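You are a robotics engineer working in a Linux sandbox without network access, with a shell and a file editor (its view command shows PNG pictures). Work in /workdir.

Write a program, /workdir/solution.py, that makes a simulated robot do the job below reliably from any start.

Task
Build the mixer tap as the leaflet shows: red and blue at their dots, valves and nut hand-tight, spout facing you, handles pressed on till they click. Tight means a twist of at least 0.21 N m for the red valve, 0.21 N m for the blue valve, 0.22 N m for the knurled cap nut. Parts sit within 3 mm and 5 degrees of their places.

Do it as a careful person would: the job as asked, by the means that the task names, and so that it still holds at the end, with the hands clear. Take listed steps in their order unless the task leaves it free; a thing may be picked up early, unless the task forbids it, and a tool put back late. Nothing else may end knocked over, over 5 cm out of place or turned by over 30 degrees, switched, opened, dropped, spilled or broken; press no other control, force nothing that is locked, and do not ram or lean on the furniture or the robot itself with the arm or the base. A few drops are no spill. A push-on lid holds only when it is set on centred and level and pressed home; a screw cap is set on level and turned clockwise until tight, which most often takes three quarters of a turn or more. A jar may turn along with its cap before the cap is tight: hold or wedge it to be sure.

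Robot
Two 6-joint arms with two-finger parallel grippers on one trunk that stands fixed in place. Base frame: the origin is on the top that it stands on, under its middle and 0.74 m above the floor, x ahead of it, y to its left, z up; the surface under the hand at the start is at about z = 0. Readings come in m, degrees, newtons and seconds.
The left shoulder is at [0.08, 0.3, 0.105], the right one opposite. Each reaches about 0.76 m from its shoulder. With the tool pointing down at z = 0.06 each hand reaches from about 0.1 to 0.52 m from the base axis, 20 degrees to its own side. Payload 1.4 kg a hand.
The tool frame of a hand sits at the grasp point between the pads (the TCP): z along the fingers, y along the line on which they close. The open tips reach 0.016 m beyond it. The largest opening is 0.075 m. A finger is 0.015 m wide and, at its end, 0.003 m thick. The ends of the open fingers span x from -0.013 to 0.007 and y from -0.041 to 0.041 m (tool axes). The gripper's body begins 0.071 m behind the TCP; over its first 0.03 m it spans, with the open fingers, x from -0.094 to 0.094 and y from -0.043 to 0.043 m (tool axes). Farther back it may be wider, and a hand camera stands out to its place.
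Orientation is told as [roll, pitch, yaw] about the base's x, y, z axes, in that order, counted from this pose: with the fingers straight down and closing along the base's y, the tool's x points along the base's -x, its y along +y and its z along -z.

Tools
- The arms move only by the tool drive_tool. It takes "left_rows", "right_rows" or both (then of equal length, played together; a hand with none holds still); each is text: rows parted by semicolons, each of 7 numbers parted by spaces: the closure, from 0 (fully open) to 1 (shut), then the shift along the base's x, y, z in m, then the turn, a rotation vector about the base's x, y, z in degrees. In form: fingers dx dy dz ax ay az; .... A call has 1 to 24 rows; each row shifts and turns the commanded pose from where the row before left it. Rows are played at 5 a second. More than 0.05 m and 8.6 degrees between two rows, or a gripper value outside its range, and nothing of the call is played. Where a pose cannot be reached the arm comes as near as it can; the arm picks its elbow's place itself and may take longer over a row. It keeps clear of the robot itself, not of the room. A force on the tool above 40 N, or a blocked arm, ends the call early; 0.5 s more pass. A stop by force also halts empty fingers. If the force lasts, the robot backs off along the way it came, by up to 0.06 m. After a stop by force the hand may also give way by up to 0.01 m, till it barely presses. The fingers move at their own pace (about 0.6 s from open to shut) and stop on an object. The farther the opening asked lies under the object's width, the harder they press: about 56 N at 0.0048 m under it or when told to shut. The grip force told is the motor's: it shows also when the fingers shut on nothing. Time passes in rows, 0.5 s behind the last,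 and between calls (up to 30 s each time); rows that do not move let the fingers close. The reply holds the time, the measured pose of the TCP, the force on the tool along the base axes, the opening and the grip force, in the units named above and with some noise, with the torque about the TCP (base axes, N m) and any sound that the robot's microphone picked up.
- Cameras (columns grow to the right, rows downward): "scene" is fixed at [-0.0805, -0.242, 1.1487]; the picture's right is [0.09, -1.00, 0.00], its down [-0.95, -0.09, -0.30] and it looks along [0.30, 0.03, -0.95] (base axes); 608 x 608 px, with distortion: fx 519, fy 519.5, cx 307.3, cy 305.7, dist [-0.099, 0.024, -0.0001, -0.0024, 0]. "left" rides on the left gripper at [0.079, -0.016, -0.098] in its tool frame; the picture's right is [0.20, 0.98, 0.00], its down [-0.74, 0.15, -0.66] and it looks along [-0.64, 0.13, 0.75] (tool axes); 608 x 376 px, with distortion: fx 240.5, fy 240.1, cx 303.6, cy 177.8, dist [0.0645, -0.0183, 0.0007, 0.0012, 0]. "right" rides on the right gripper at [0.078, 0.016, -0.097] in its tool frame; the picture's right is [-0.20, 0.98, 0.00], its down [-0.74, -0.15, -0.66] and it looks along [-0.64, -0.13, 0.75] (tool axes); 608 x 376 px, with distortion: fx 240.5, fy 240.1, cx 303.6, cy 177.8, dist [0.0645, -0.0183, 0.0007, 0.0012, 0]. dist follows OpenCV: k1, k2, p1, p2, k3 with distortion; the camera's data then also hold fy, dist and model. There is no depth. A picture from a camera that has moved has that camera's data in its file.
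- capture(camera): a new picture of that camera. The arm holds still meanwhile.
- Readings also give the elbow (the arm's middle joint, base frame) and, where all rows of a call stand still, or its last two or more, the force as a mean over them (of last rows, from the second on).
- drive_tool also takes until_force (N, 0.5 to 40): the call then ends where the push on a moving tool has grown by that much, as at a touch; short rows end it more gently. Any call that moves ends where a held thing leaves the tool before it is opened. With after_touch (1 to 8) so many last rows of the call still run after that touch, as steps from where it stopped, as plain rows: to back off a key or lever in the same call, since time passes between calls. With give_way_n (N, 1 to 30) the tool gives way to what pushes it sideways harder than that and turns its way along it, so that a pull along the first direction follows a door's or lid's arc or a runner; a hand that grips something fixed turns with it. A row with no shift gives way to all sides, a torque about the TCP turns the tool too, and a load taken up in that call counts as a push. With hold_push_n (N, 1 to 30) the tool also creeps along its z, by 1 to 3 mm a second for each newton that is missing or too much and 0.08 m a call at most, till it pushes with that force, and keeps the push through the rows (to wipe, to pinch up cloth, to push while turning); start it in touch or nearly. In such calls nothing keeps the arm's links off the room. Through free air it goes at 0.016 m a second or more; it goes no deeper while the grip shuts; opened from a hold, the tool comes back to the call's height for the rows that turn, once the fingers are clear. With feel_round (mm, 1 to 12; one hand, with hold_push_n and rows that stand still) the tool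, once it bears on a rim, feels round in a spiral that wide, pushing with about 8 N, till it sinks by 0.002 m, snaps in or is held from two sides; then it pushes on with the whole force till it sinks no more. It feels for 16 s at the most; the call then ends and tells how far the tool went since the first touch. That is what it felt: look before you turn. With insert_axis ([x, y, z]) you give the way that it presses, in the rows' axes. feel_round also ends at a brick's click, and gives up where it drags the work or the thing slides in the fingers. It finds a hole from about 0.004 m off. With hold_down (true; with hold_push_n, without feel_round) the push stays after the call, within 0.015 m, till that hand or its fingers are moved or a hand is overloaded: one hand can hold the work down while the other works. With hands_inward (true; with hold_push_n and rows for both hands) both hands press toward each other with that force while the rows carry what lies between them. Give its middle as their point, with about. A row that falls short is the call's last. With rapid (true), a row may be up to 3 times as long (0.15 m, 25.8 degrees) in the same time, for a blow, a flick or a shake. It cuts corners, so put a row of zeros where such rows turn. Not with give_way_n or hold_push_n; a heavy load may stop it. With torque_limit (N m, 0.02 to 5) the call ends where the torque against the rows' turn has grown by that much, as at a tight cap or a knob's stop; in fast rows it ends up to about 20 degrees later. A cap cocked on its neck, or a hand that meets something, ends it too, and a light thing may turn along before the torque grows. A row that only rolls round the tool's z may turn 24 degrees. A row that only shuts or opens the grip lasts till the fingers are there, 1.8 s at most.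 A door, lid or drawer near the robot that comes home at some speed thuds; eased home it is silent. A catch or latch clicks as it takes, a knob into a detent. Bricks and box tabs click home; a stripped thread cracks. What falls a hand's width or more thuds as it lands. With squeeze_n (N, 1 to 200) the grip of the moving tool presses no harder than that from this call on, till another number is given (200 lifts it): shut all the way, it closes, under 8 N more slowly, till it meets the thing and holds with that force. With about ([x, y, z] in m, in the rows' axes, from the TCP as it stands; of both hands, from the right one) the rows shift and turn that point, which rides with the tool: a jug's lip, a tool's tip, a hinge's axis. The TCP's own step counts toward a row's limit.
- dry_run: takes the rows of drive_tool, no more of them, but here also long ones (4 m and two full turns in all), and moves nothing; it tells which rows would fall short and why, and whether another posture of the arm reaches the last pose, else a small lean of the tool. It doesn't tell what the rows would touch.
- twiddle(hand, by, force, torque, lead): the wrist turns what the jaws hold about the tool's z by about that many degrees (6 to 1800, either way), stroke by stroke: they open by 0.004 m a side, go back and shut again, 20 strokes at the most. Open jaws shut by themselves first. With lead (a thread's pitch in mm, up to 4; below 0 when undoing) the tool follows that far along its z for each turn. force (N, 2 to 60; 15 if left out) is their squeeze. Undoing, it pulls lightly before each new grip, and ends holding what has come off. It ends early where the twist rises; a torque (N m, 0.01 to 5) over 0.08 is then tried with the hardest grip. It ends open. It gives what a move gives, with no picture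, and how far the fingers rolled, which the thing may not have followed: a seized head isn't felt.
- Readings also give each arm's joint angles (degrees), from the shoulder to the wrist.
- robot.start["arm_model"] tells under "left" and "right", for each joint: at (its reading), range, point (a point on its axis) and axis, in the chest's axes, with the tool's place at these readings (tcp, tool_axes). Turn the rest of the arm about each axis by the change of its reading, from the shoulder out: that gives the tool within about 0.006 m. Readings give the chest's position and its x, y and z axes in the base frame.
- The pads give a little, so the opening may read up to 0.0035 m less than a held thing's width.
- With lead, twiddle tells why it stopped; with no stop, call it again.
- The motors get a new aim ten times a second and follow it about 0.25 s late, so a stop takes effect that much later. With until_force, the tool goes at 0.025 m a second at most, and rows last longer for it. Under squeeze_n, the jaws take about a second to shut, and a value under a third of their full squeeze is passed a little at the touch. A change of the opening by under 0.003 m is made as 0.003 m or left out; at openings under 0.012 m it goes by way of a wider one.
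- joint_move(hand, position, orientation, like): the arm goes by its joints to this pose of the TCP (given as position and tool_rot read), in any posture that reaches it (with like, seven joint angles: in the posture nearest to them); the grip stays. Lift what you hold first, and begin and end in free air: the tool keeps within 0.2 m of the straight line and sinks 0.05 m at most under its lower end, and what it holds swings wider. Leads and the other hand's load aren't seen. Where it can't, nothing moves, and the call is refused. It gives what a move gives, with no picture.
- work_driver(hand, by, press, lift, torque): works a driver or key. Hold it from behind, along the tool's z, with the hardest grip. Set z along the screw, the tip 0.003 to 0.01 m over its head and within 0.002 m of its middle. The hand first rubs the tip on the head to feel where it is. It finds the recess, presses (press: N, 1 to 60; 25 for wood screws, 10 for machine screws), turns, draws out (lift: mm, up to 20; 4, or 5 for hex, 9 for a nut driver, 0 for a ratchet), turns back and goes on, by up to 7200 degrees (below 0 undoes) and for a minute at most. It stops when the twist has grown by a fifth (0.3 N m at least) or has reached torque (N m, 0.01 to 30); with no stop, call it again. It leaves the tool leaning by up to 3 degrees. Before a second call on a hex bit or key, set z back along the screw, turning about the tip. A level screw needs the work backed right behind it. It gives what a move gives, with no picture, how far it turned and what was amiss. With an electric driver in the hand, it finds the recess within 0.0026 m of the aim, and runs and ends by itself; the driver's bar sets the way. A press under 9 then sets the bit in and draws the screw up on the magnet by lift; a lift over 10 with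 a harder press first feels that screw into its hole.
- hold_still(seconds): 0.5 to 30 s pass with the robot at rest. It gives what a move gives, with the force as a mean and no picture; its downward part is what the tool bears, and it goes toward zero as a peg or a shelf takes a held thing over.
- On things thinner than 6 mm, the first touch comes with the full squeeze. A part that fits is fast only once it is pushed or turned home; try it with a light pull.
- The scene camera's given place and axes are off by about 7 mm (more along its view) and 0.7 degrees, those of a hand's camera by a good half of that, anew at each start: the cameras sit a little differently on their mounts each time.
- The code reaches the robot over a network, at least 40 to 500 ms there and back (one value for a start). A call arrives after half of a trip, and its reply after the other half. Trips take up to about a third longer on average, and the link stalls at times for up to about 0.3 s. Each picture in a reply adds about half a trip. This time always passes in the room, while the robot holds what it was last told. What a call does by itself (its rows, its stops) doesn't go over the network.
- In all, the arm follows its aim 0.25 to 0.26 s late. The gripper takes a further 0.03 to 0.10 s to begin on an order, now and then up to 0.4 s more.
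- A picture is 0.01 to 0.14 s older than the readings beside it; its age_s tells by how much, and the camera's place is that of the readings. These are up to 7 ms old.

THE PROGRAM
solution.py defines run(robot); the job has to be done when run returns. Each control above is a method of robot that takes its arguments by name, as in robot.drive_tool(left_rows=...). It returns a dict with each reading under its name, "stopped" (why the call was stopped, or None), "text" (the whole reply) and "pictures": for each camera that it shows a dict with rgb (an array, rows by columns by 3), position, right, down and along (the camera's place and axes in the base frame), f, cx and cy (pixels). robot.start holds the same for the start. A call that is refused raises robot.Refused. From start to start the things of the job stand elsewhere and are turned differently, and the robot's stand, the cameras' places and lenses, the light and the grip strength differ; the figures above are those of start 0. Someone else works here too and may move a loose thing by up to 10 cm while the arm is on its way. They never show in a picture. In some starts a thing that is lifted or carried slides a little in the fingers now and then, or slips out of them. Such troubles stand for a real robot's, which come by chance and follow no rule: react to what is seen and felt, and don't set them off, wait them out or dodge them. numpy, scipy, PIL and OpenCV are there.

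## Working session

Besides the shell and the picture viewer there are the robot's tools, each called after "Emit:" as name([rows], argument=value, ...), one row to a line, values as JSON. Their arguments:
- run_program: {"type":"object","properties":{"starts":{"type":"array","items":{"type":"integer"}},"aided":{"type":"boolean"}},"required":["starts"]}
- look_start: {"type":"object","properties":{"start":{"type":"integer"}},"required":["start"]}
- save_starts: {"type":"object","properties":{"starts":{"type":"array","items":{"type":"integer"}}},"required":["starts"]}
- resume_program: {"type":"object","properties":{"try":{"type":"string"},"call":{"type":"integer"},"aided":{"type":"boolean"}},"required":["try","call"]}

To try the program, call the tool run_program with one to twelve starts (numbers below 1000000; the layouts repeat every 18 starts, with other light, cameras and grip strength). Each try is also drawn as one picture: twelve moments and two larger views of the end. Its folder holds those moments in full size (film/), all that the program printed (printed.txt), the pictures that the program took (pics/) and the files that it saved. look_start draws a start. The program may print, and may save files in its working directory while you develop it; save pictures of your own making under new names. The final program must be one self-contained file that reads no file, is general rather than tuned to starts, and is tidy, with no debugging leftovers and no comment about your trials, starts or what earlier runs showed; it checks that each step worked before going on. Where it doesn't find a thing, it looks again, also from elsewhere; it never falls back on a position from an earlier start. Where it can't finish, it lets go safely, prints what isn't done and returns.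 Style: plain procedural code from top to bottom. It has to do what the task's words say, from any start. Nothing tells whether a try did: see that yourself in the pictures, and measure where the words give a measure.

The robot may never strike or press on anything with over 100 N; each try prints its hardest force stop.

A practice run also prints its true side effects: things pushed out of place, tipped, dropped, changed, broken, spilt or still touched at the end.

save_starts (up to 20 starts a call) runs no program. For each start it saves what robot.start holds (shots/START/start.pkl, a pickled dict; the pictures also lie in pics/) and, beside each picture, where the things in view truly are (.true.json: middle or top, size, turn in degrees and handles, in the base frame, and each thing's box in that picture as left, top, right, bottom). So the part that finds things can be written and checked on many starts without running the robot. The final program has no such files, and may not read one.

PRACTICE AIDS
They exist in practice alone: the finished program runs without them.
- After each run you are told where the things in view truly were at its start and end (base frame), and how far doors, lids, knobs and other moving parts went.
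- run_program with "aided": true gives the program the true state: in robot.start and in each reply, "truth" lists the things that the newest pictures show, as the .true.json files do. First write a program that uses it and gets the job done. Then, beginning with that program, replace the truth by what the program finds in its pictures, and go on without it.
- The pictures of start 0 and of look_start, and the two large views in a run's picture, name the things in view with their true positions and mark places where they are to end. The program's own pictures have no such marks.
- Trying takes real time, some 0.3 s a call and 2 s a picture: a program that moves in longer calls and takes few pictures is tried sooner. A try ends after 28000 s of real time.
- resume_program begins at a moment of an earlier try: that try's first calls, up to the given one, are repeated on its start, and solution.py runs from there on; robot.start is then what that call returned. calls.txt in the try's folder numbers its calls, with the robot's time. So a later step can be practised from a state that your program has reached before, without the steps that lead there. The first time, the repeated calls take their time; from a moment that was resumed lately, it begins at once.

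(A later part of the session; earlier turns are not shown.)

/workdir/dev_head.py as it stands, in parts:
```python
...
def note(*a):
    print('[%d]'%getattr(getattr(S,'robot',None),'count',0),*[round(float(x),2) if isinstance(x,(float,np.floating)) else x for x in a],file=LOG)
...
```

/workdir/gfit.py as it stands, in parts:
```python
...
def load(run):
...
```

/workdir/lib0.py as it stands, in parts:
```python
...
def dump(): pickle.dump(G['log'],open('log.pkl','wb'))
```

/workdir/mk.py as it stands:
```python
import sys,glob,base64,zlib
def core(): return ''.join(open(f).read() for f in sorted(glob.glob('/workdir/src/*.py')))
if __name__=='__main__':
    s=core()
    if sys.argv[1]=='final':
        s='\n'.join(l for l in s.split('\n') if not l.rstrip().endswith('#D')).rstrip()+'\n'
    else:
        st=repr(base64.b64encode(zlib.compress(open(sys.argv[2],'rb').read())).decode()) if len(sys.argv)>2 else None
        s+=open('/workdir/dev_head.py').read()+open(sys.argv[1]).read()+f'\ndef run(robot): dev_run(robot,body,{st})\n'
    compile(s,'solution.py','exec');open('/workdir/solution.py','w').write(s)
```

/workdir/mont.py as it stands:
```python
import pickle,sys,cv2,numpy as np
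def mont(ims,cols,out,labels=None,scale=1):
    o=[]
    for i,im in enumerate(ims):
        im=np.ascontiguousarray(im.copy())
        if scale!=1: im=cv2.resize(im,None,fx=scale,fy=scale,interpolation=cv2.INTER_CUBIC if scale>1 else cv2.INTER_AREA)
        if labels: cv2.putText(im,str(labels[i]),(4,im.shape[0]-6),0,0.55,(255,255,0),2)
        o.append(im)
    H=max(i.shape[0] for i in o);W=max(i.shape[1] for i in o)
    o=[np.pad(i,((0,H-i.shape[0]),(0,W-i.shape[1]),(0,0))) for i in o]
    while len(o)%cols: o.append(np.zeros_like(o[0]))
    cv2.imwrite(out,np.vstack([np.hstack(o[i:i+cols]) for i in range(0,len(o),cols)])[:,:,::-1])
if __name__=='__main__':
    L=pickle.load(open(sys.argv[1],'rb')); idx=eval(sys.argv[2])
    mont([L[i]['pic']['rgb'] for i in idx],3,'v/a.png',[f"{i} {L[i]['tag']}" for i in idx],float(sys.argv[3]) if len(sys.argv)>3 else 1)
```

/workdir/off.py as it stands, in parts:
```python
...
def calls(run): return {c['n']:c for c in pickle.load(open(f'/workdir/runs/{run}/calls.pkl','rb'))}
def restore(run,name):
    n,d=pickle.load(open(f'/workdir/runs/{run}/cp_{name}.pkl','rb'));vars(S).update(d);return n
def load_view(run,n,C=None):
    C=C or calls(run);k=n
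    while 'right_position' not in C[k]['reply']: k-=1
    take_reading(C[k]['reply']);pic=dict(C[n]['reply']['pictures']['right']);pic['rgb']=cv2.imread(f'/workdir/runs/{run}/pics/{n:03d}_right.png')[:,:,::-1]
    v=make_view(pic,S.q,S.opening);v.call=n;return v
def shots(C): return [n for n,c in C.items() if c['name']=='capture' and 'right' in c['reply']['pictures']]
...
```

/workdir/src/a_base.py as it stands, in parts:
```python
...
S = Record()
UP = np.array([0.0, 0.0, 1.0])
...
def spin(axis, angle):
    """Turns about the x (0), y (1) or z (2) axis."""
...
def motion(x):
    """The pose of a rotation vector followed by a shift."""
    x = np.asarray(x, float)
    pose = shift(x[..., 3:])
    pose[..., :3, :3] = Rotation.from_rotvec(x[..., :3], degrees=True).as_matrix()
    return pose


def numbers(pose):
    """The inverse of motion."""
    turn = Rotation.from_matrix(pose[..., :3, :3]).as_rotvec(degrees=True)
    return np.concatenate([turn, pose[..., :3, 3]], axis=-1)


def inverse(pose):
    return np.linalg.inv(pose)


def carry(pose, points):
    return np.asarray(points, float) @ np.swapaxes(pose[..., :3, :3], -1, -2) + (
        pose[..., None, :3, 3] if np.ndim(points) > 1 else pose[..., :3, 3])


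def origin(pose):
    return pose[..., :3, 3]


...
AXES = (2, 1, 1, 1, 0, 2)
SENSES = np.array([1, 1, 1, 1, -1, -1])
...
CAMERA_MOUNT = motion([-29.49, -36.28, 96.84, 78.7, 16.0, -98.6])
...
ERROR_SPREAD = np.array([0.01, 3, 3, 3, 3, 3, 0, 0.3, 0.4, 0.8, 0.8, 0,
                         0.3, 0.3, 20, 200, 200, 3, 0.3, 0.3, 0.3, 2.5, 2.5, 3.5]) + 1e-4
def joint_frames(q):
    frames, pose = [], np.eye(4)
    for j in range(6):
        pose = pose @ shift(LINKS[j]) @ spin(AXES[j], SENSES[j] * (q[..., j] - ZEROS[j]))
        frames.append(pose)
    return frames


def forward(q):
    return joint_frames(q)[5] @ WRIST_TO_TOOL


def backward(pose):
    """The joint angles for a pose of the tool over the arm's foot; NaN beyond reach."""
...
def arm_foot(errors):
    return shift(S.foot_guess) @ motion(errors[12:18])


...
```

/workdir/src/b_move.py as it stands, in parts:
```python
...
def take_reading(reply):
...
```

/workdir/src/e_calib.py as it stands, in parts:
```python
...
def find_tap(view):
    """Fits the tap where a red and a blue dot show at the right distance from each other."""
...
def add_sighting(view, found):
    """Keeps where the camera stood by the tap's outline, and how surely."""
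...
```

```bash
cd /workdir && cat runs/008_start9/log.txt | cut -c1-260; grep -v "tap 0.[1-4]" runs/008_start0/log.txt | grep -v errors | cut -c1-160| tail -32; grep misses runs/008_start1/log.txt | tail -1; python - <<'E'
import pickle
for c in pickle.load(open('/workdir/runs/008_start9/calls.pkl','rb'))[-4:]:
    print(c['n'],c['name'],len(str(c['kw']).split(';')),c['reply']['stopped'],c['reply'].get('right_joint angles'),c['reply'].get('right_position'))
print(c['reply']['text'][:600])
E
```

```text
[3] tap 0.95 403 [  -1.46   -0.39    1.29  297.18 -103.16    1.75]
[3] tap 0.38 274 [ 12.29  12.6  168.14 241.86 -71.02  38.84]
[3] misses [0.09] 
 errors [-0.    0.04  0.75 -1.03 -1.41  0.44 -0.    0.    0.06 -0.03  0.   -0.    0.01  0.01 -1.3  -3.92 -4.43 -0.43 -0.    0.01  0.01 -0.03 -0.25  0.31]
[3] calibration views 98
[5] tap 0.94 391 [ 0.48 -0.38 -0.05  3.27  2.04  1.88]
[5] tap 0.44 383 [-11.56  -0.46 174.72  -4.44  82.96  -2.96]
[5] misses [0.59 0.74] 
 errors [-0.    0.35  0.48 -1.26 -1.28  0.98  0.   -0.19  0.12  0.56  0.34  0.   -0.12 -0.23 -0.81 -2.36 -6.74 -0.46  0.23  0.05  0.04  0.33 -0.2   0.37]
[7] tap 0.9 424 [ 0.6  -1.23 -0.3   5.28 -2.46  3.44]
[7] misses [1.84 1.1  2.02] 
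 errors [-0.    0.56  0.26 -1.1  -1.38  1.4   0.   -0.01  0.09  0.42  0.71  0.   -0.14 -0.32 -0.23 -1.58 -7.64 -0.28  0.02 -0.16 -0.07 -1.2  -1.61 -0.41]
[8] stopped stopped in row 11 (right hand): the arm was blocked (forearm on something outside); the commanded pose is now the measured one []
[9] stopped stopped in row 3 (right hand): the arm was blocked; the commanded pose is now the measured one []
[9] Traceback (most recent call last):
  File "solution.py", line 792, in dev_run
    try: body(spy)
         ~~~~^^^^^
  File "solution.py", line 800, in body
    views=calibrate()
  File "solution.py", line 752, in calibrate
    travel(q[best])
    ~~~~~~^^^^^^^^^
  File "solution.py", line 309, in travel
    raise Failed("the arm was stopped on its way")
<run_path>.Failed: the arm was stopped on its way

[3] misses [0.02] 
[3] calibration views 113
[5] tap 0.91 402 [-0.8  -1.06 -0.71  1.19 -9.11 -0.22]
[5] misses [2.94 1.76] 
[7] tap 0.88 408 [ 0.22 -0.12  0.19 -5.05 -8.39  0.12]
[7] misses [2.95 2.53 0.77] 
[9] tap 0.89 409 [-0.49  1.54  0.13 -2.55  5.44 -3.92]
[9] misses [3.39 4.57 3.46 6.94] 
[11] tap 0.92 348 [ 0.17 -0.44  0.19  3.53 -1.45  0.92]
[11] misses [4.55 5.38 4.81 4.57 2.16] 
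[11] mount 1.0 180 [ 0.32 -0.05  0.05 -2.58 -1.41 -8.98]
[11] misses [5.33 5.5  5.41 5.05 2.44] 
[13] tap 0.91 398 [-0.19  0.04 -0.34 -0.45 -0.87  0.92]
[13] misses [5.61 5.65 5.02 5.01 2.21 2.24] 
[15] tap 0.93 378 [-0.36  0.01 -0.23  0.9   0.64  1.45]
[15] misses [5.93 5.14 5.59 4.86 2.72 2.94 3.61] 
[17] tap 0.87 321 [ 0.78  1.57  0.79 -5.75  2.93  1.64]
[17] misses [5.72 4.9  5.66 5.53 3.38 3.14 4.02 6.03] 
[19] tap 0.86 380 [-0.3  -0.34 -0.25 -0.69  0.76 -0.35]
[19] misses [7.27 5.82 5.03 4.17 3.18 2.81 4.62 6.48 4.33] 
[21] tap 0.92 415 [-0.27  0.37 -0.2  -0.32 -0.3  -0.41]
[21] misses [8.1  5.94 5.04 3.52 2.93 2.75 4.89 6.82 3.47 2.68] 
[23] tap 0.91 416 [-0.34 -0.07  0.03  0.35  1.06 -0.81]
[23] misses [7.85 6.15 5.74 3.09 3.08 3.41 4.67 6.78 3.5  2.76 5.04] 
[25] tap 0.87 394 [ 0.59  1.19  0.18 -0.95  1.93  0.52]
[25] misses [7.52 6.41 6.18 3.17 3.6  3.64 4.5  6.42 3.91 3.21 4.84 7.52] 
[25] mount 1.0 180 [ 0.28 -0.07  0.07 -2.55 -1.51 -8.8 ]
[25] misses [7.54 6.43 6.2  3.15 3.61 3.66 4.56 6.44 3.84 3.26 4.83 7.47] 
[25] checkpoint cal
[25] survey 3056 202 13 0 11
[51] checkpoint sur
[52] wave
[26] misses [ 3.96  6.5   1.83  3.57  2.78  3.77  3.1   2.37 11.57  2.46  2.84 10.77] 
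6 drive_tool 20 None [17.8, 10.0, 0.0, 76.9, 71.6, 72.1, 86.0] [0.3981, -0.0943, 0.2335]
7 capture 1 None None None
8 drive_tool 11 stopped in row 11 (right hand): the arm was blocked (forearm on something outside); the commanded pose is now the measured one [57.5, -29.5, 0.0, 128.5, 46.6, 103.1, 97.9] [0.2093, -0.0567, 0.1568]
9 drive_tool 3 stopped in row 3 (right hand): the arm was blocked; the commanded pose is now the measured one [57.7, -29.5, 0.0, 129.7, 45.7, 104.0, 98.4] [0.2105, -0.0582, 0.15]
t: 16.3
left_position: [0.3477, 0.3739, 0.2192]
left_tool_rot: [-0.4, -27.1, 15.5]
left_force: [0.8, -0.7, -1.0]
left_mean force: [0.19, -0.07, 0.94]
left_moment: [-0.02, -0.02, 0.0]
left_opening: 0.0749
left_gripper_force: 0.1
left_joint angles: [-14.5, -6.6, 0.0, 90.4, 69.1, 90.0, 0.8]
left_elbow: [0.0498, 0.297, 0.367]
right_position: [0.2105, -0.0582, 0.15]
right_tool_rot: [35.9, -6.7, -47.1]
right_force: [-0.5, -0.4, -1.2]
right_mean force: [5.26, 3.11, 2.73]
right_moment: [0.01, 0.03, -0.05]
right_opening: 0.0749
right_gripper_force: 0.1
right_joint angles: [57.7, -29.5, 0.0, 129.7, 45.7
```

```bash
cd /workdir && ls runs/008_start9/film | head -20; python -c "
import cv2;print(cv2.imread('runs/008_start9/film.png').shape)"
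```

```text
00_0s.png
01_0s.png
02_7s.png
03_7s.png
04_7s.png
05_7s.png
06_15s.png
07_15s.png
08_15s.png
09_15s.png
10_16s.png
11_16s.png
(1000, 1280, 3)
```

View /workdir/runs/008_start9/film.png

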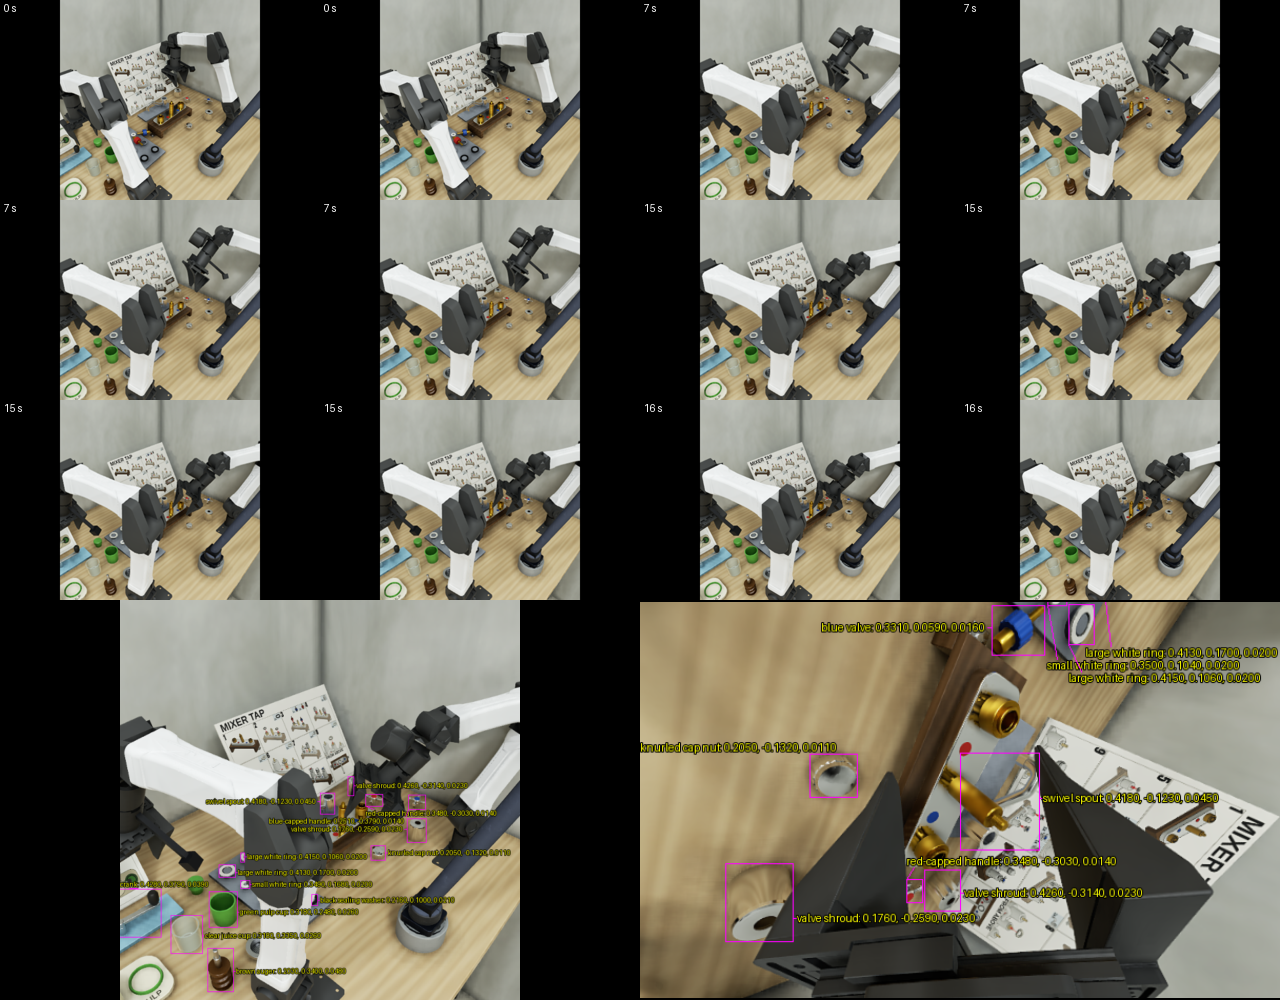

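```bash
cd /workdir && cat > e1.py <<'E'
exec(open('off.py').read())
from scipy.optimize import least_squares
LOG=io.StringIO()
def collect(run):
    f=f'runs/{run}/sight.pkl'
    restore(run,'cal');C=calls(run)
    if os.path.exists(f): return pickle.load(open(f,'rb'))
    S.sightings=[];ex=[]
    for n in shots(C):
        v=load_view(run,n,C);q=S.q.copy();fd=find_tap(v)
        if fd and fd.count>250:
            add_sighting(v,fd)
            rows=np.array([[float(x) for x in r.split()] for r in C[n-1]['kw']['right_rows'].split(';')]);rows=rows[abs(rows[:,1:]).sum(1)>0]
            T=forward(q);T2=T.copy();T2[:3,3]-=rows[-1,1:4]*100;T2[:3,:3]=motion(np.r_[-rows[-1,4:]*.1,0,0,0])[:3,:3]@T[:3,:3]
            ex.append((n,q-backward(T2)))
    pickle.dump((S.sightings,ex),open(f,'wb'));return S.sightings,ex
def taus(q,com=(0,0,-40)):
    frames = joint_frames(q)
    masses = ((3, 12.0, origin(frames[2])), (4, 7.0, origin(frames[3])),(6, 11.0, carry(frames[5], com)))
    return np.stack([sum(w*np.sum(np.cross(at-origin(frames[j]),-UP)*frames[j][...,:3,AXES[j]],-1) for last,w,at in masses if j<last) for j in range(6)],-1)*SENSES/1000
if __name__=='__main__':
  for run in sys.argv[1:]:
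    sg,ex=collect(run);q,eyes,W=(np.array(c) for c in zip(*sg));d=np.array([e[1] for e in ex]);tau=taus(q,(-8,0,-40));print(run,len(q))
    feats={'flex':tau,'sgn':np.tanh(tau/.02),'dir':np.tanh(d/.05),'gain':(q-q.mean(0))/57,'sin':np.sin(np.radians(2*q)),'cos':np.cos(np.radians(2*q))}
    def solve(use,show=False):
        sp=np.r_[ERROR_SPREAD[:6],ERROR_SPREAD[12:],np.ones(6*len(use))];
        def eye(x): return arm_foot(np.r_[np.zeros(12),x[6:12]])@forward(q+x[:6]+sum(feats[u]*x[18+6*k:24+6*k] for k,u in enumerate(use)))@CAMERA_MOUNT@motion(x[12:18])
        def res(y):
            x=y*sp;return np.r_[(W@numbers(eyes@inverse(eye(x)))[...,None]).ravel(),y[:12],S.error_weights[18:,18:]@(y[12:18]-S.error_prior[18:]/sp[12:18]),y[18:]]
        s=least_squares(res,np.zeros(len(sp)),max_nfev=10);x=s.x*sp
        print(use,'chi2 %.0f'%(2*s.cost),x[:6],x[6:12],*[x[18+6*k:24+6*k] for k in range(len(use))])
        if show:
            qt=backward(inverse(arm_foot(np.r_[np.zeros(12),x[6:12]]))@eyes@inverse(CAMERA_MOUNT@motion(x[12:18])))
            for i in np.argsort(tau[:,4]): print(ex[i][0],q[i].round(0),qt[i]-q[i],tau[i,3:],np.sign(d[i]).astype(int))
    for use in (['flex'],['flex','sgn'],['flex','dir'],['flex','gain'],['flex','sin','cos']): solve(use)
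    solve(['flex','sgn','dir'],True)
E
python e1.py 008_start0 008_start1; cat > t.py <<'E'
exec(open('off.py').read())
for run in ('008_start0','008_start1'):
    C=calls(run);take_reading(C[52]['reply']);q0=S.q;cum=0
    for k,n in enumerate(range(53,79)):
        take_reading(C[n]['reply']);cum+=.2*([1]*5+[-1]*10+[1]*8+[0]*3)[k];print(n,C[n]['reply']['t'],round(cum,1),(S.q-q0)*[1,1,-1,1,1,1]-cum)
E
python t.py
```

```text
53 85.5 0.2 [-0.17 -0.11 -0.12 -0.11 -0.19 -0.17]
54 86.2 0.4 [-0.15 -0.32 -0.4  -0.37 -0.36 -0.25]
55 87.1 0.6 [-0.05 -0.09 -0.32 -0.32 -0.29  0.12]
56 87.9 0.8 [-0.27 -0.28 -0.52 -0.52 -0.47 -0.01]
57 88.7 1.0 [-0.26 -0.43 -0.6  -0.65 -0.72 -0.  ]
58 89.5 0.8 [-0.19 -0.23 -0.45 -0.49 -0.53  0.18]
59 90.3 0.6 [ 0.01 -0.03 -0.25 -0.29 -0.33  0.38]
60 91.1 0.4 [-0.   -0.05 -0.18 -0.3  -0.29  0.37]
61 91.9 0.2 [ 0.2   0.15  0.02 -0.1  -0.09  0.57]
62 92.7 0.0 [ 0.1   0.21  0.12 -0.08 -0.07  0.1 ]
63 93.5 -0.2 [ 0.36  0.17 -0.05 -0.2   0.13  0.36]
64 94.3 -0.4 [ 0.17  0.19  0.01 -0.16 -0.15  0.28]
65 95.1 -0.6 [-0.05  0.06 -0.04 -0.18 -0.13  0.27]
66 95.9 -0.8 [ 0.17  0.25  0.13 -0.    0.08  0.49]
67 96.7 -1.0 [ 0.26  0.19  0.09 -0.07  0.13  0.2 ]
68 97.5 -0.8 [-0.02 -0.05 -0.2  -0.33 -0.04  0.12]
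69 98.3 -0.6 [-0.05 -0.17 -0.31 -0.42 -0.24 -0.11]
70 99.1 -0.4 [-0.11 -0.33 -0.5  -0.65 -0.38 -0.08]
71 99.9 -0.2 [-0.1  -0.19 -0.52 -0.6  -0.5  -0.08]
72 100.7 -0.0 [-0.32 -0.48 -0.8  -0.89 -0.71 -0.3 ]
73 101.5 0.2 [-0.21 -0.5  -0.75 -0.84 -0.37 -0.01]
74 102.3 0.4 [-0.03 -0.16 -0.41 -0.63 -0.48  0.05]
75 103.1 0.6 [-0.23 -0.45 -0.67 -0.9  -0.68 -0.15]
76 105.7 0.6 [-0.23 -0.45 -0.67 -0.9  -0.68 -0.15]
77 108.3 0.6 [-0.23 -0.42 -0.62 -0.88 -0.68 -0.14]
78 110.9 0.6 [-0.23 -0.42 -0.62 -0.88 -0.68 -0.14]
53 90.2 0.2 [ 0.22 -0.1  -0.14 -0.13  0.3   0.11]
54 90.9 0.4 [ 0.09 -0.27 -0.32 -0.34  0.09 -0.13]
55 91.7 0.6 [-0.14 -0.47 -0.52 -0.54 -0.12 -0.35]
56 92.5 0.8 [-0.19 -0.24 -0.44 -0.49 -0.31 -0.5 ]
57 93.3 1.0 [-0.37 -0.41 -0.6  -0.67 -0.5  -0.68]
58 94.1 0.8 [-0.14 -0.2  -0.39 -0.48 -0.29 -0.46]
59 94.9 0.6 [-0.04 -0.02 -0.18 -0.25 -0.12 -0.35]
60 95.7 0.4 [ 0.02 -0.13 -0.07 -0.33  0.03 -0.01]
61 96.5 0.2 [ 0.34  0.06  0.12 -0.12  0.31  0.12]
62 97.2 0.0 [ 0.2  -0.22 -0.06 -0.23  0.27  0.18]
63 98.0 -0.2 [ 0.24  0.04  0.19 -0.05  0.52  0.24]
64 98.8 -0.4 [ 0.32 -0.01  0.23 -0.07  0.48  0.04]
65 99.6 -0.6 [ 0.59  0.18  0.23 -0.05  0.8   0.3 ]
66 100.4 -0.8 [0.2  0.15 0.29 0.03 0.41 0.24]
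67 101.2 -1.0 [ 0.14  0.1   0.12 -0.18  0.21 -0.1 ]
68 102.0 -0.8 [ 0.23 -0.01  0.03 -0.27  0.21 -0.02]
69 102.8 -0.6 [ 0.02 -0.21 -0.17 -0.47 -0.03 -0.32]
70 103.5 -0.4 [-0.13 -0.09 -0.31 -0.53  0.03 -0.1 ]
71 104.3 -0.2 [-0.18 -0.39 -0.56 -0.67 -0.22 -0.16]
72 105.1 -0.0 [-0.39 -0.57 -0.75 -0.88 -0.42 -0.37]
73 105.9 0.2 [ 0.22 -0.53 -0.72 -0.89  0.01 -0.18]
74 106.7 0.4 [ 0.14 -0.33 -0.51 -0.66  0.08  0.11]
75 107.5 0.6 [-0.06 -0.53 -0.68 -0.84 -0.12 -0.09]
76 110.0 0.6 [-0.06 -0.6  -0.75 -0.93 -0.12 -0.09]
77 112.6 0.6 [-0.04 -0.59 -0.72 -0.91 -0.15 -0.17]
78 115.2 0.6 [-0.11 -0.52 -0.55 -0.82 -0.17 -0.23][ WARN:0@0.226] global loadsave.cpp:275 findDecoder imread_('/workdir/runs/008_start0/pics/005_right.png'): can't open/read file: check file path/integrity
Traceback (most recent call last):
  File "/workdir/e1.py", line 23, in <module>
    sg,ex=collect(run);q,eyes,W=(np.array(c) for c in zip(*sg));d=np.array([e[1] for e in ex]);tau=taus(q,(-8,0,-40));print(run,len(q))
          ~~~~~~~^^^^^
  File "/workdir/e1.py", line 10, in collect
    v=load_view(run,n,C);q=S.q.copy();fd=find_tap(v)
  File "<string>", line 12, in load_view
TypeError: 'NoneType' object is not subscriptable
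```

```bash
cd /workdir && ls runs/008_start0/pics | tr '\n' ' ' | cut -c1-700; echo; ls runs/008_start0; cat > t.py <<'E'
exec(open('off.py').read())
for run in ('008_start1',):
    C=calls(run);take_reading(C[52]['reply']);T0=forward(S.q);cmd=T0.copy()
    for k,n in enumerate(range(53,79)):
        r=C[n]['reply'];take_reading(r)
        if 'right_rows' in C[n]['kw']:
            x=np.array(C[n]['kw']['right_rows'].split(),float);cmd[:3,3]+=x[1:4]*1e3;cmd[:3,:3]=motion(np.r_[x[4:],0,0,0])[:3,:3]@cmd[:3,:3]
        T=forward(S.q);B=spin(2,-S.q[0])[:3,:3]
        print(n,B@(origin(T)-origin(cmd)),B@numbers(T@inverse(cmd))[:3],np.delete(r['right_joint angles'],2),B@r['right_force'])
print(C[60]['reply']['text'])
E
python t.py
```

```text
000_left.json 000_left.png 000_right.json 000_right.png 000_scene.json 000_scene.png 003_right.json 003_right.png 006_right.json 006_right.png 008_right.json 008_right.png 011_right.json 011_right.png 013_right.json 013_right.png 016_right.json 016_right.png 018_right.json 018_right.png 021_right.json 021_right.png 023_right.json 023_right.png 026_right.json 026_right.png 028_right.json 028_right.png 030_right.json 030_right.png 033_right.json 033_right.png 035_right.json 035_right.png 038_right.json 038_right.png 040_right.json 040_right.png 043_right.json 043_right.png 045_right.json 045_right.png 048_right.json 048_right.png 050_right.json 050_right.png 053_right.json 053_right.png 055_ri

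calls.pkl
calls.txt
cp_cal.pkl
cp_sur.pkl
film
film.png
log.txt
pics
printed.txt
solution.py
53 [-0.03  0.12 -0.22] [-0.25 -0.09  0.02] [ 14.1 -15.  108.   68.2  91.5   0.8] [-0.39 -0.73 -0.1 ]
54 [ 0.08 -0.01 -0.34] [-0.13 -0.29  0.18] [ 14.2 -15.  108.   68.2  91.5   0.8] [-0.46  0.22 -0.1 ]
55 [-0.   -0.5  -0.47] [-0.   -0.48  0.23] [ 14.2 -15.  108.   68.2  91.4   0.8] [-0.44 -0.1   0.  ]
56 [ 0.3  -0.27 -0.99] [ 0.13 -0.27  0.39] [ 14.4 -14.5 107.7  68.5  91.5   0.9] [-1.68 -0.5  -1.7 ]
57 [ 0.36 -0.59 -1.01] [ 0.26 -0.47  0.44] [ 14.4 -14.5 107.7  68.5  91.5   0.8] [-0.95 -0.07 -0.3 ]
58 [ 0.45 -0.1  -0.89] [ 0.13 -0.27  0.39] [ 14.4 -14.5 107.7  68.5  91.5   0.8] [-0.68  0.59 -1.3 ]
59 [ 0.41 -0.09 -0.67] [ 0.01 -0.08  0.33] [ 14.3 -14.5 107.7  68.5  91.4   0.8] [-0.2  -0.78  0.1 ]
60 [ 1.   -0.04  0.35] [-0.03 -0.38  0.01] [ 14.1 -14.8 107.7  68.3  91.3   0.8] [-2.23  0.15 -1.7 ]
61 [1.01 0.58 0.47] [-0.25 -0.19  0.12] [ 14.2 -14.9 107.7  68.3  91.4   0.8] [ 0.44 -0.32 -0.5 ]
62 [0.56 0.18 0.69] [-0.19 -0.4  -0.07] [ 13.9 -15.3 108.1  67.9  91.2   0.6] [0.17 1.09 0.4 ]
63 [ 0.91 -0.32  0.81] [-0.41 -0.2  -0.15] [ 13.7 -15.3 108.1  67.9  91.3   0.5] [ 0.07  0.7  -0.5 ]
64 [ 1.04 -0.04  1.23] [-0.44 -0.31  0.12] [ 13.7 -15.6 108.3  67.7  91.1   0.2] [0.34 0.12 0.4 ]
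65 [1.19 0.33 0.54] [-0.65 -0.11  0.03] [ 13.7 -15.6 108.4  67.6  91.1   0.2] [0.94 0.49 0.4 ]
66 [ 1.03 -0.13  0.86] [-0.3  -0.12 -0.16] [ 13.2 -15.8 108.6  67.4  90.6   0. ] [0.94 0.5  0.6 ]
67 [ 1.31 -0.09  0.38] [-0.23 -0.22  0.15] [ 12.9 -16.  108.9  67.   90.2  -0.6] [1.54 0.47 0.6 ]
68 [1.24 0.33 0.36] [-0.21 -0.32  0.18] [ 13.1 -16.  108.9  67.1  90.4  -0.4] [0.41 0.01 0.4 ]
69 [ 1.19 -0.07  0.25] [-0.09 -0.52  0.33] [ 13.1 -16.  108.9  67.1  90.3  -0.4] [ 1.02 -0.03 -0.2 ]
70 [ 1.1  -0.66 -0.87] [-0.06 -0.31 -0.04] [ 13.2 -15.7 108.8  67.3  90.6   0. ] [-1.02 -1.3  -0.1 ]
71 [ 0.53 -0.22 -0.88] [ 0.15 -0.51  0.04] [ 13.4 -15.7 108.8  67.3  90.6   0.2] [-0.81 -0.83 -0.6 ]
72 [ 0.57 -0.64 -1.  ] [ 0.27 -0.71  0.1 ] [ 13.4 -15.7 108.8  67.3  90.6   0.2] [-0.6  -0.78 -0.6 ]
73 [ 0.75  0.75 -1.02] [-0.08 -0.7   0.39] [ 14.2 -15.4 108.5  67.5  91.2   0.6] [-0.32 -0.02 -0.9 ]
74 [ 0.72  0.45 -0.84] [-0.05 -0.5   0.02] [ 14.2 -15.1 108.1  67.9  91.4   0.9] [-0.66 -0.14 -0.4 ]
75 [ 0.66  0.06 -0.86] [ 0.07 -0.69  0.07] [ 14.2 -15.1 108.1  67.9  91.4   0.9] [-0.44 -0.51 -0.5 ]
76 [ 0.76  0.03 -0.86] [ 0.07 -0.79  0.07] [ 14.2 -15.1 108.1  67.9  91.4   0.9] [-0.   -1.24 -0.2 ]
77 [ 0.79  0.13 -0.76] [ 0.07 -0.79  0.17] [ 14.2 -15.1 108.1  67.9  91.4   0.9] [-0.27 -0.24  0.3 ]
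78 [ 1.03 -0.14 -0.26] [ 0.07 -0.79  0.17] [ 14.2 -15.1 108.1  67.9  91.4   0.9] [-0.1 -0.8 -0.2]
t: 95.7
left_position: [0.3463, 0.3734, 0.2128]
left_tool_rot: [-0.4, -27.2, 15.1]
left_force: [-0.5, -0.1, -0.2]
left_moment: [0.05, -0.02, 0.03]
left_opening: 0.075
left_gripper_force: 0.1
left_joint angles: [-14.5, -7.5, 0.0, 92.9, 67.4, 89.8, 0.5]
left_elbow: [0.0461, 0.296, 0.367]
right_position: [0.2898, -0.2456, 0.1663]
right_tool_rot: [-1.1, -18.9, 13.2]
right_force: [-2.2, -0.4, -1.7]
right_moment: [-0.02, 0.0, 0.03]
right_opening: 0.075
right_gripper_force: 0.0
right_joint angles: [14.1, -14.8, 0.0, 107.7, 68.3, 91.3, 0.8]
right_elbow: [0.0137, -0.312, 0.3602]
right joints allow a turn about the tool's z of: [120.0, -130.0]
chest position: [0.0, 0.0001, 0.1051]
chest axes: [[1.0, 0.0, 0.0], [0.0, 1.0, 0.0], [0.0, 0.0, 1.0]]
```

```bash
cd /workdir && head -12 runs/008_start0/calls.txt | tr '\n' ';'; tail -2 runs/008_start0/calls.txt; python - <<'E'
import re
s=open('/workdir/off.py').read()
s=s.replace("pic['rgb']=cv2.imread(f'/workdir/runs/{run}/pics/{n:03d}_right.png')[:,:,::-1]","fs=sorted(glob.glob(f'/workdir/runs/{run}/pics/*_right.png'),key=lambda f:int(f.split('/')[-1].split('_')[0]));sh=shots(C);pic['rgb']=cv2.imread(fs[len(fs)-len(sh)+sh.index(n)])[:,:,::-1]")
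open('/workdir/off.py','w').write(s)
E
python e1.py 008_start0 008_start1
cat > t2.py <<'E'
def body(robot):
    take_reading(robot.start);B=spin(2,S.q[0])[:3,:3];p0=origin(forward(S.q));cmd=np.zeros(3)
    def go(*pts,still=0):
        nonlocal cmd
        rows=[]
        for p in list(pts)+[pts[-1]]*still:
            p=np.array(p,float);rows.append('0 %.6f %.6f %.6f 0 0 0'%tuple(B@(p-cmd)/1e3));cmd=p
        take_reading(robot.drive_tool(right_rows=';'.join(rows)));return B.T@(origin(forward(S.q))-p0)-cmd
    for ax in (1,2):
        o=[go(cmd+np.eye(3)[ax]*.25*d)[ax] for d in [1]*12+[-1]*14];note('ax',ax,np.array(o))
    rng=np.random.default_rng(0)
    for name,pre in (('v3',[[0,0,3]]),('d3',[[0,2,3]]),('d6',[[0,4,6]]),('slow',[[0,4,6],[0,3,4.5],[0,2,3],[0,1,1.5],[0,.5,.75]]),('dith',[[0,2,2],[0,-1.5,-1.5],[0,1,1],[0,-.7,-.7],[0,.4,.4]])):
        o=[]
        for k in range(10):
            t=rng.uniform(-1,1,3);o.append(go(t+pre[0],*[t+p for p in pre],t))
        note(name,np.mean(o,0),np.std(o,0))
E
python mk.py t2.py runs/008_start1/cp_sur.pkl
```

```text
1 2.6 s drive_tool;2 4.6 s drive_tool;3 4.7 s capture;4 6.9 s drive_tool;5 7.0 s capture;6 11.3 s drive_tool;7 11.4 s capture;8 16.4 s drive_tool;9 16.5 s capture;10 20.0 s drive_tool;11 20.1 s capture;12 22.5 s drive_tool;77 108.3 s hold_still
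78 110.9 s hold_still
008_start0 12
['flex'] chi2 284 [-0.   -0.65 -1.37  1.04 -1.24  2.31] [ 0.03 -0.42 -0.5  22.09  1.34 -1.64] [0.   0.12 0.31 0.15 1.32 0.3 ]
['flex', 'sgn'] chi2 238 [ 0.   -0.73 -1.03  0.56 -1.21  2.32] [ 0.09 -0.39 -0.61 22.14  2.18 -0.51] [-0.    0.11  0.32 -0.04  0.54 -0.58] [ 0.    0.08 -0.11  0.38  0.15  0.05]
['flex', 'dir'] chi2 224 [-0.   -0.4  -1.55  0.62 -1.24  2.27] [ 0.03 -0.47 -0.55 21.57  1.74 -0.63] [0.   0.09 0.39 0.33 1.85 0.97] [-0.12  0.03 -0.01  0.08  0.01  0.02]
['flex', 'gain'] chi2 264 [ 0.   -0.19 -2.42  0.84 -1.22  2.32] [ 0.02 -0.4  -0.55 22.45  1.44 -0.75] [ 0.   -0.21  0.58  0.41  0.34 -0.31] [ 0.04  2.43  0.01  0.44 -0.52 -0.03]
['flex', 'sin', 'cos'] chi2 239 [ 0.   -1.84  0.96 -0.21 -1.35  2.42] [ 0.04 -0.49 -0.43 23.01  1.2   1.55] [-0.    0.27  0.04  0.72 -0.15 -0.5 ] [ 0.06 -0.67  0.01  0.29  0.44 -0.07] [-0.04  0.35  0.16 -0.47 -0.17  0.07]
['flex', 'sgn', 'dir'] chi2 189 [-0.   -0.5  -0.95  0.32 -1.19  2.28] [ 0.08 -0.48 -0.62 21.75  2.37  0.29] [ 0.    0.08  0.33  0.04  1.26 -0.4 ] [ 0.    0.1  -0.11  0.31  0.11  0.14] [-0.12  0.06  0.02  0.02 -0.01  0.09]
11 [ 26. -52. 128.  75. 112. -68.] [-0.83 -1.09  0.25  0.82 -2.12  1.62] [ 0.56 -0.21  0.05] [ 1 -1  1 -1  1 -1]
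13 [ -7. -45. 137.  53. 103. -84.] [-0.57 -0.69  0.87  0.32 -2.21  1.6 ] [ 0.69 -0.15  0.05] [-1  1  1 -1 -1 -1]
9 [-22.  19.  76.  82.  91. -45.] [-0.12  0.22  0.4   0.38 -1.4   2.23] [ 0.   -0.07  0.  ] [ 1  1 -1  1  1 -1]
5 [  3. -10. 100.  66.  91.  -1.] [ 0.35 -0.02  0.45  0.69 -0.99  2.5 ] [ 0.44 -0.01  0.  ] [-1  1 -1 -1  1  1]
3 [ 15. -21. 102.  81.  90.  -0.] [ 1.06 -1.13  1.8  -0.57 -0.17  3.62] [ 0.28 -0.    0.  ] [ 1 -1  1  1  1  1]
15 [-14. -23. 100.  78.  76. -53.] [-0.9  -1.01  1.22  0.37 -1.9   1.54] [0.47 0.03 0.02] [-1  1 -1  1 -1  1]
19 [ 11. -10. 106.  48.  87.  44.] [-0.24  0.27  0.31  0.92 -1.23  2.15] [ 0.68  0.07 -0.04] [ 1  1 -1 -1  1  1]
17 [-34. -47. 123.  70.  78.  32.] [ 2.58 -3.53  3.04 -1.29  1.06  5.27] [ 0.63  0.11 -0.04] [-1 -1  1 -1  1  1]
25 [-11. -31. 133.  43.  83.  89.] [ 0.16 -1.68  2.14 -0.63 -0.44  2.37] [ 0.72  0.11 -0.05] [ 1 -1  1 -1  1 -1]
23 [-26. -29. 122.  52.  83.  89.] [-0.52  0.16  0.18  1.04 -1.43  2.03] [ 0.71  0.12 -0.05] [ 1 -1  1 -1  1  1]
21 [-27.   6.  89.  76.  74.  83.] [ 0.19  0.38  0.04  0.97 -0.78  2.28] [ 0.2   0.2  -0.02] [-1  1 -1  1 -1  1]
7 [-30. -34. 125.  64.  61.  69.] [ 1.53 -0.26  0.37  0.23  0.56  3.62] [ 0.44  0.26 -0.05] [-1 -1  1 -1 -1  1]
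008_start1 14
['flex'] chi2 373 [-0.   -0.1  -3.57  5.56 -0.43 -0.66] [ 0.29 -0.36 -0.   34.15  3.5  -7.66] [ 0.    0.04  0.62 -0.49  1.02 -0.09]
['flex', 'sgn'] chi2 363 [-0.   -0.12 -3.16  5.06 -0.42 -0.66] [ 0.3  -0.38 -0.   34.3   3.56 -7.39] [ 0.    0.03  0.63 -0.51  1.4   0.83] [ 0.    0.04 -0.35  0.48 -0.06 -0.06]
['flex', 'dir'] chi2 338 [ 0.    0.03 -4.    5.69 -0.51 -0.8 ] [ 0.25 -0.41 -0.11 33.97  3.69 -8.36] [-0.    0.03  0.66 -0.51  1.42 -0.23] [-0.06  0.07  0.02 -0.    0.08 -0.09]
['flex', 'gain'] chi2 326 [ 0.    0.48 -4.65  4.77 -0.43 -0.63] [ 0.28 -0.35 -0.04 33.93  3.67 -4.76] [-0.   -0.43  0.99  0.03  0.06 -0.44] [-0.06  3.39 -0.03  0.93 -0.42 -0.04]
['flex', 'sin', 'cos'] chi2 302 [ 0.   -1.94  0.04  3.61 -0.41 -0.59] [ 0.3  -0.37 -0.05 33.97  3.91 -1.43] [0.   0.39 0.24 0.6  0.5  0.38] [-0.03 -1.58  0.04 -0.26  0.11  0.14] [ 0.03  0.07  0.26 -0.56 -0.07  0.05]
['flex', 'sgn', 'dir'] chi2 329 [-0.    0.04 -3.49  5.24 -0.49 -0.78] [ 0.27 -0.44 -0.11 34.13  3.8  -8.01] [-0.    0.02  0.66 -0.52  1.89  0.21] [-0.    0.05 -0.39  0.41 -0.08 -0.03] [-0.07  0.08  0.02 -0.    0.07 -0.07]
7 [ 66. -42. 126.  80. 127. -47.] [ 0.25  0.2  -0.96  5.83 -0.71 -0.37] [ 0.24 -0.31  0.05] [ 1 -1  1  1  1 -1]
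26 [ 37. -58. 138.  65. 111. -68.] [-1.25 -1.38 -0.1   4.67 -1.67 -2.5 ] [ 0.64 -0.19  0.06] [ 1 -1  1  1  1  1]
32 [ 28.   8.  93.  74. 105. -35.] [-0.26  0.22 -0.85  5.51 -0.81 -1.08] [ 0.02 -0.16  0.02] [-1  1  1  1  1  1]
24 [ 20. -46. 137.  50. 103. -83.] [-0.79 -0.09 -0.34  5.13 -1.29 -1.28] [ 0.76 -0.14  0.06] [ 1  1  1 -1 -1 -1]
22 [  5. -45. 137.  50. 102. -83.] [-0.22  0.16 -0.43  5.17 -0.74 -0.81] [ 0.75 -0.14  0.06] [ 1 -1  1  1  1 -1]
20 [ -6. -25. 115.  50.  95. -43.] [ 1.97  0.84 -1.57  6.43  1.98  0.79] [ 0.75 -0.08  0.04] [-1  1  1 -1  1 -1]
28 [ -8.   5.  94.  73.  92. -44.] [-0.03 -0.08 -0.26  4.98 -0.89 -1.05] [ 0.11 -0.07  0.01] [-1  1 -1  1 -1  1]
10 [ 29. -33. 131.  42. 104.  99.] [ 0.23 -0.39  0.01  4.95 -0.18 -0.78] [ 0.81 -0.02 -0.06] [ 1 -1  1 -1  1  1]
5 [ -0.  -6. 103.  76.  90.  -1.] [-0.07  0.19 -0.75  5.36 -0.74 -1.13] [ 0.06 -0.    0.  ] [-1  1 -1 -1  1 -1]
3 [ 15. -20. 102.  81.  90.   1.] [ 0.13  0.5  -1.06  5.5  -0.39 -0.29] [ 0.29 -0.   -0.  ] [ 1 -1  1  1  1  1]
16 [-17. -47. 121.  66.  89.  -1.] [-0.49 -0.51 -0.54  5.28 -0.76 -1.02] [ 0.74  0.01 -0.  ] [ 1  1 -1 -1  1 -1]
18 [ 12. -33. 113.  76.  70. -17.] [-0.43  0.41 -0.98  5.59 -0.66 -1.06] [ 0.43  0.12 -0.02] [ 1  1 -1  1 -1 -1]
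14 [-22. -53. 127.  72.  70.  69.] [-1.01 -0.17 -0.81  5.57 -0.76 -1.73] [ 0.63  0.19 -0.05] [-1 -1  1  1 -1 -1]
12 [-14.   9.  78.  67.  71.  87.] [ 0.18  0.41 -1.05  5.67 -0.16 -0.72] [ 0.52  0.2  -0.04] [-1  1 -1  1 -1 -1]
```

Emit:
resume_program(try="008_start1", call=52)

```text
start 1: the program ran to its end; ended at 206 s after 102 calls; force stops 0; side effects: none; picture: runs/009_start1/film.png
truly, at the start (base frame, m): black sealing washer middle [0.201, 0.002, 0.021], turned -89.0 degrees; valve shroud middle [0.447, -0.485, 0.023], turned -67.0 degrees; small white ring middle [0.336, 0.005, 0.02], turned -89.0 degrees; large white ring middle [0.401, 0.007, 0.02], turned -89.0 degrees; black sealing washer middle [0.203, -0.062, 0.021], turned -89.0 degrees; valve shroud middle [0.113, -0.45, 0.023], turned 116.0 degrees; small white ring middle [0.338, -0.059, 0.02], turned -89.0 degrees; large white ring middle [0.403, -0.057, 0.02], turned -89.0 degrees; swivel spout middle [0.442, -0.274, 0.023], turned 69.0 degrees; red valve middle [0.15, -0.027, 0.016], turned -147.0 degrees; red-capped handle middle [0.234, -0.242, 0.014], turned -84.0 degrees; blue valve middle [0.178, -0.112, 0.016], turned -88.0 degrees; blue-capped handle middle [0.351, -0.475, 0.014], turned -10.0 degrees; knurled cap nut middle [0.227, -0.439, 0.011], turned 75.0 degrees; juicer stand middle [0.348, 0.375, 0.058], turned -90.0 degrees; white thrust washer middle [0.478, 0.34, 0.02], turned -90.0 degrees
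truly, at the end (base frame, m): black sealing washer middle [0.201, 0.002, 0.021], turned -89.0 degrees; valve shroud middle [0.447, -0.485, 0.023], turned -67.0 degrees; small white ring middle [0.336, 0.005, 0.02], turned -89.0 degrees; large white ring middle [0.401, 0.007, 0.02], turned -89.0 degrees; black sealing washer middle [0.203, -0.062, 0.021], turned -89.0 degrees; valve shroud middle [0.113, -0.45, 0.023], turned 116.0 degrees; small white ring middle [0.338, -0.059, 0.02], turned -89.0 degrees; large white ring middle [0.403, -0.057, 0.02], turned -89.0 degrees; swivel spout middle [0.442, -0.274, 0.023], turned 69.0 degrees; red valve middle [0.15, -0.027, 0.016], turned -147.0 degrees; red-capped handle middle [0.234, -0.242, 0.014], turned -84.0 degrees; blue valve middle [0.178, -0.112, 0.016], turned -88.0 degrees; blue-capped handle middle [0.351, -0.475, 0.014], turned -10.0 degrees; knurled cap nut middle [0.227, -0.439, 0.011], turned 75.0 degrees; juicer stand middle [0.348, 0.375, 0.058], turned -90.0 degrees; white thrust washer middle [0.478, 0.34, 0.02], turned -90.0 degrees
calls 153 real 58 cpu 0
```

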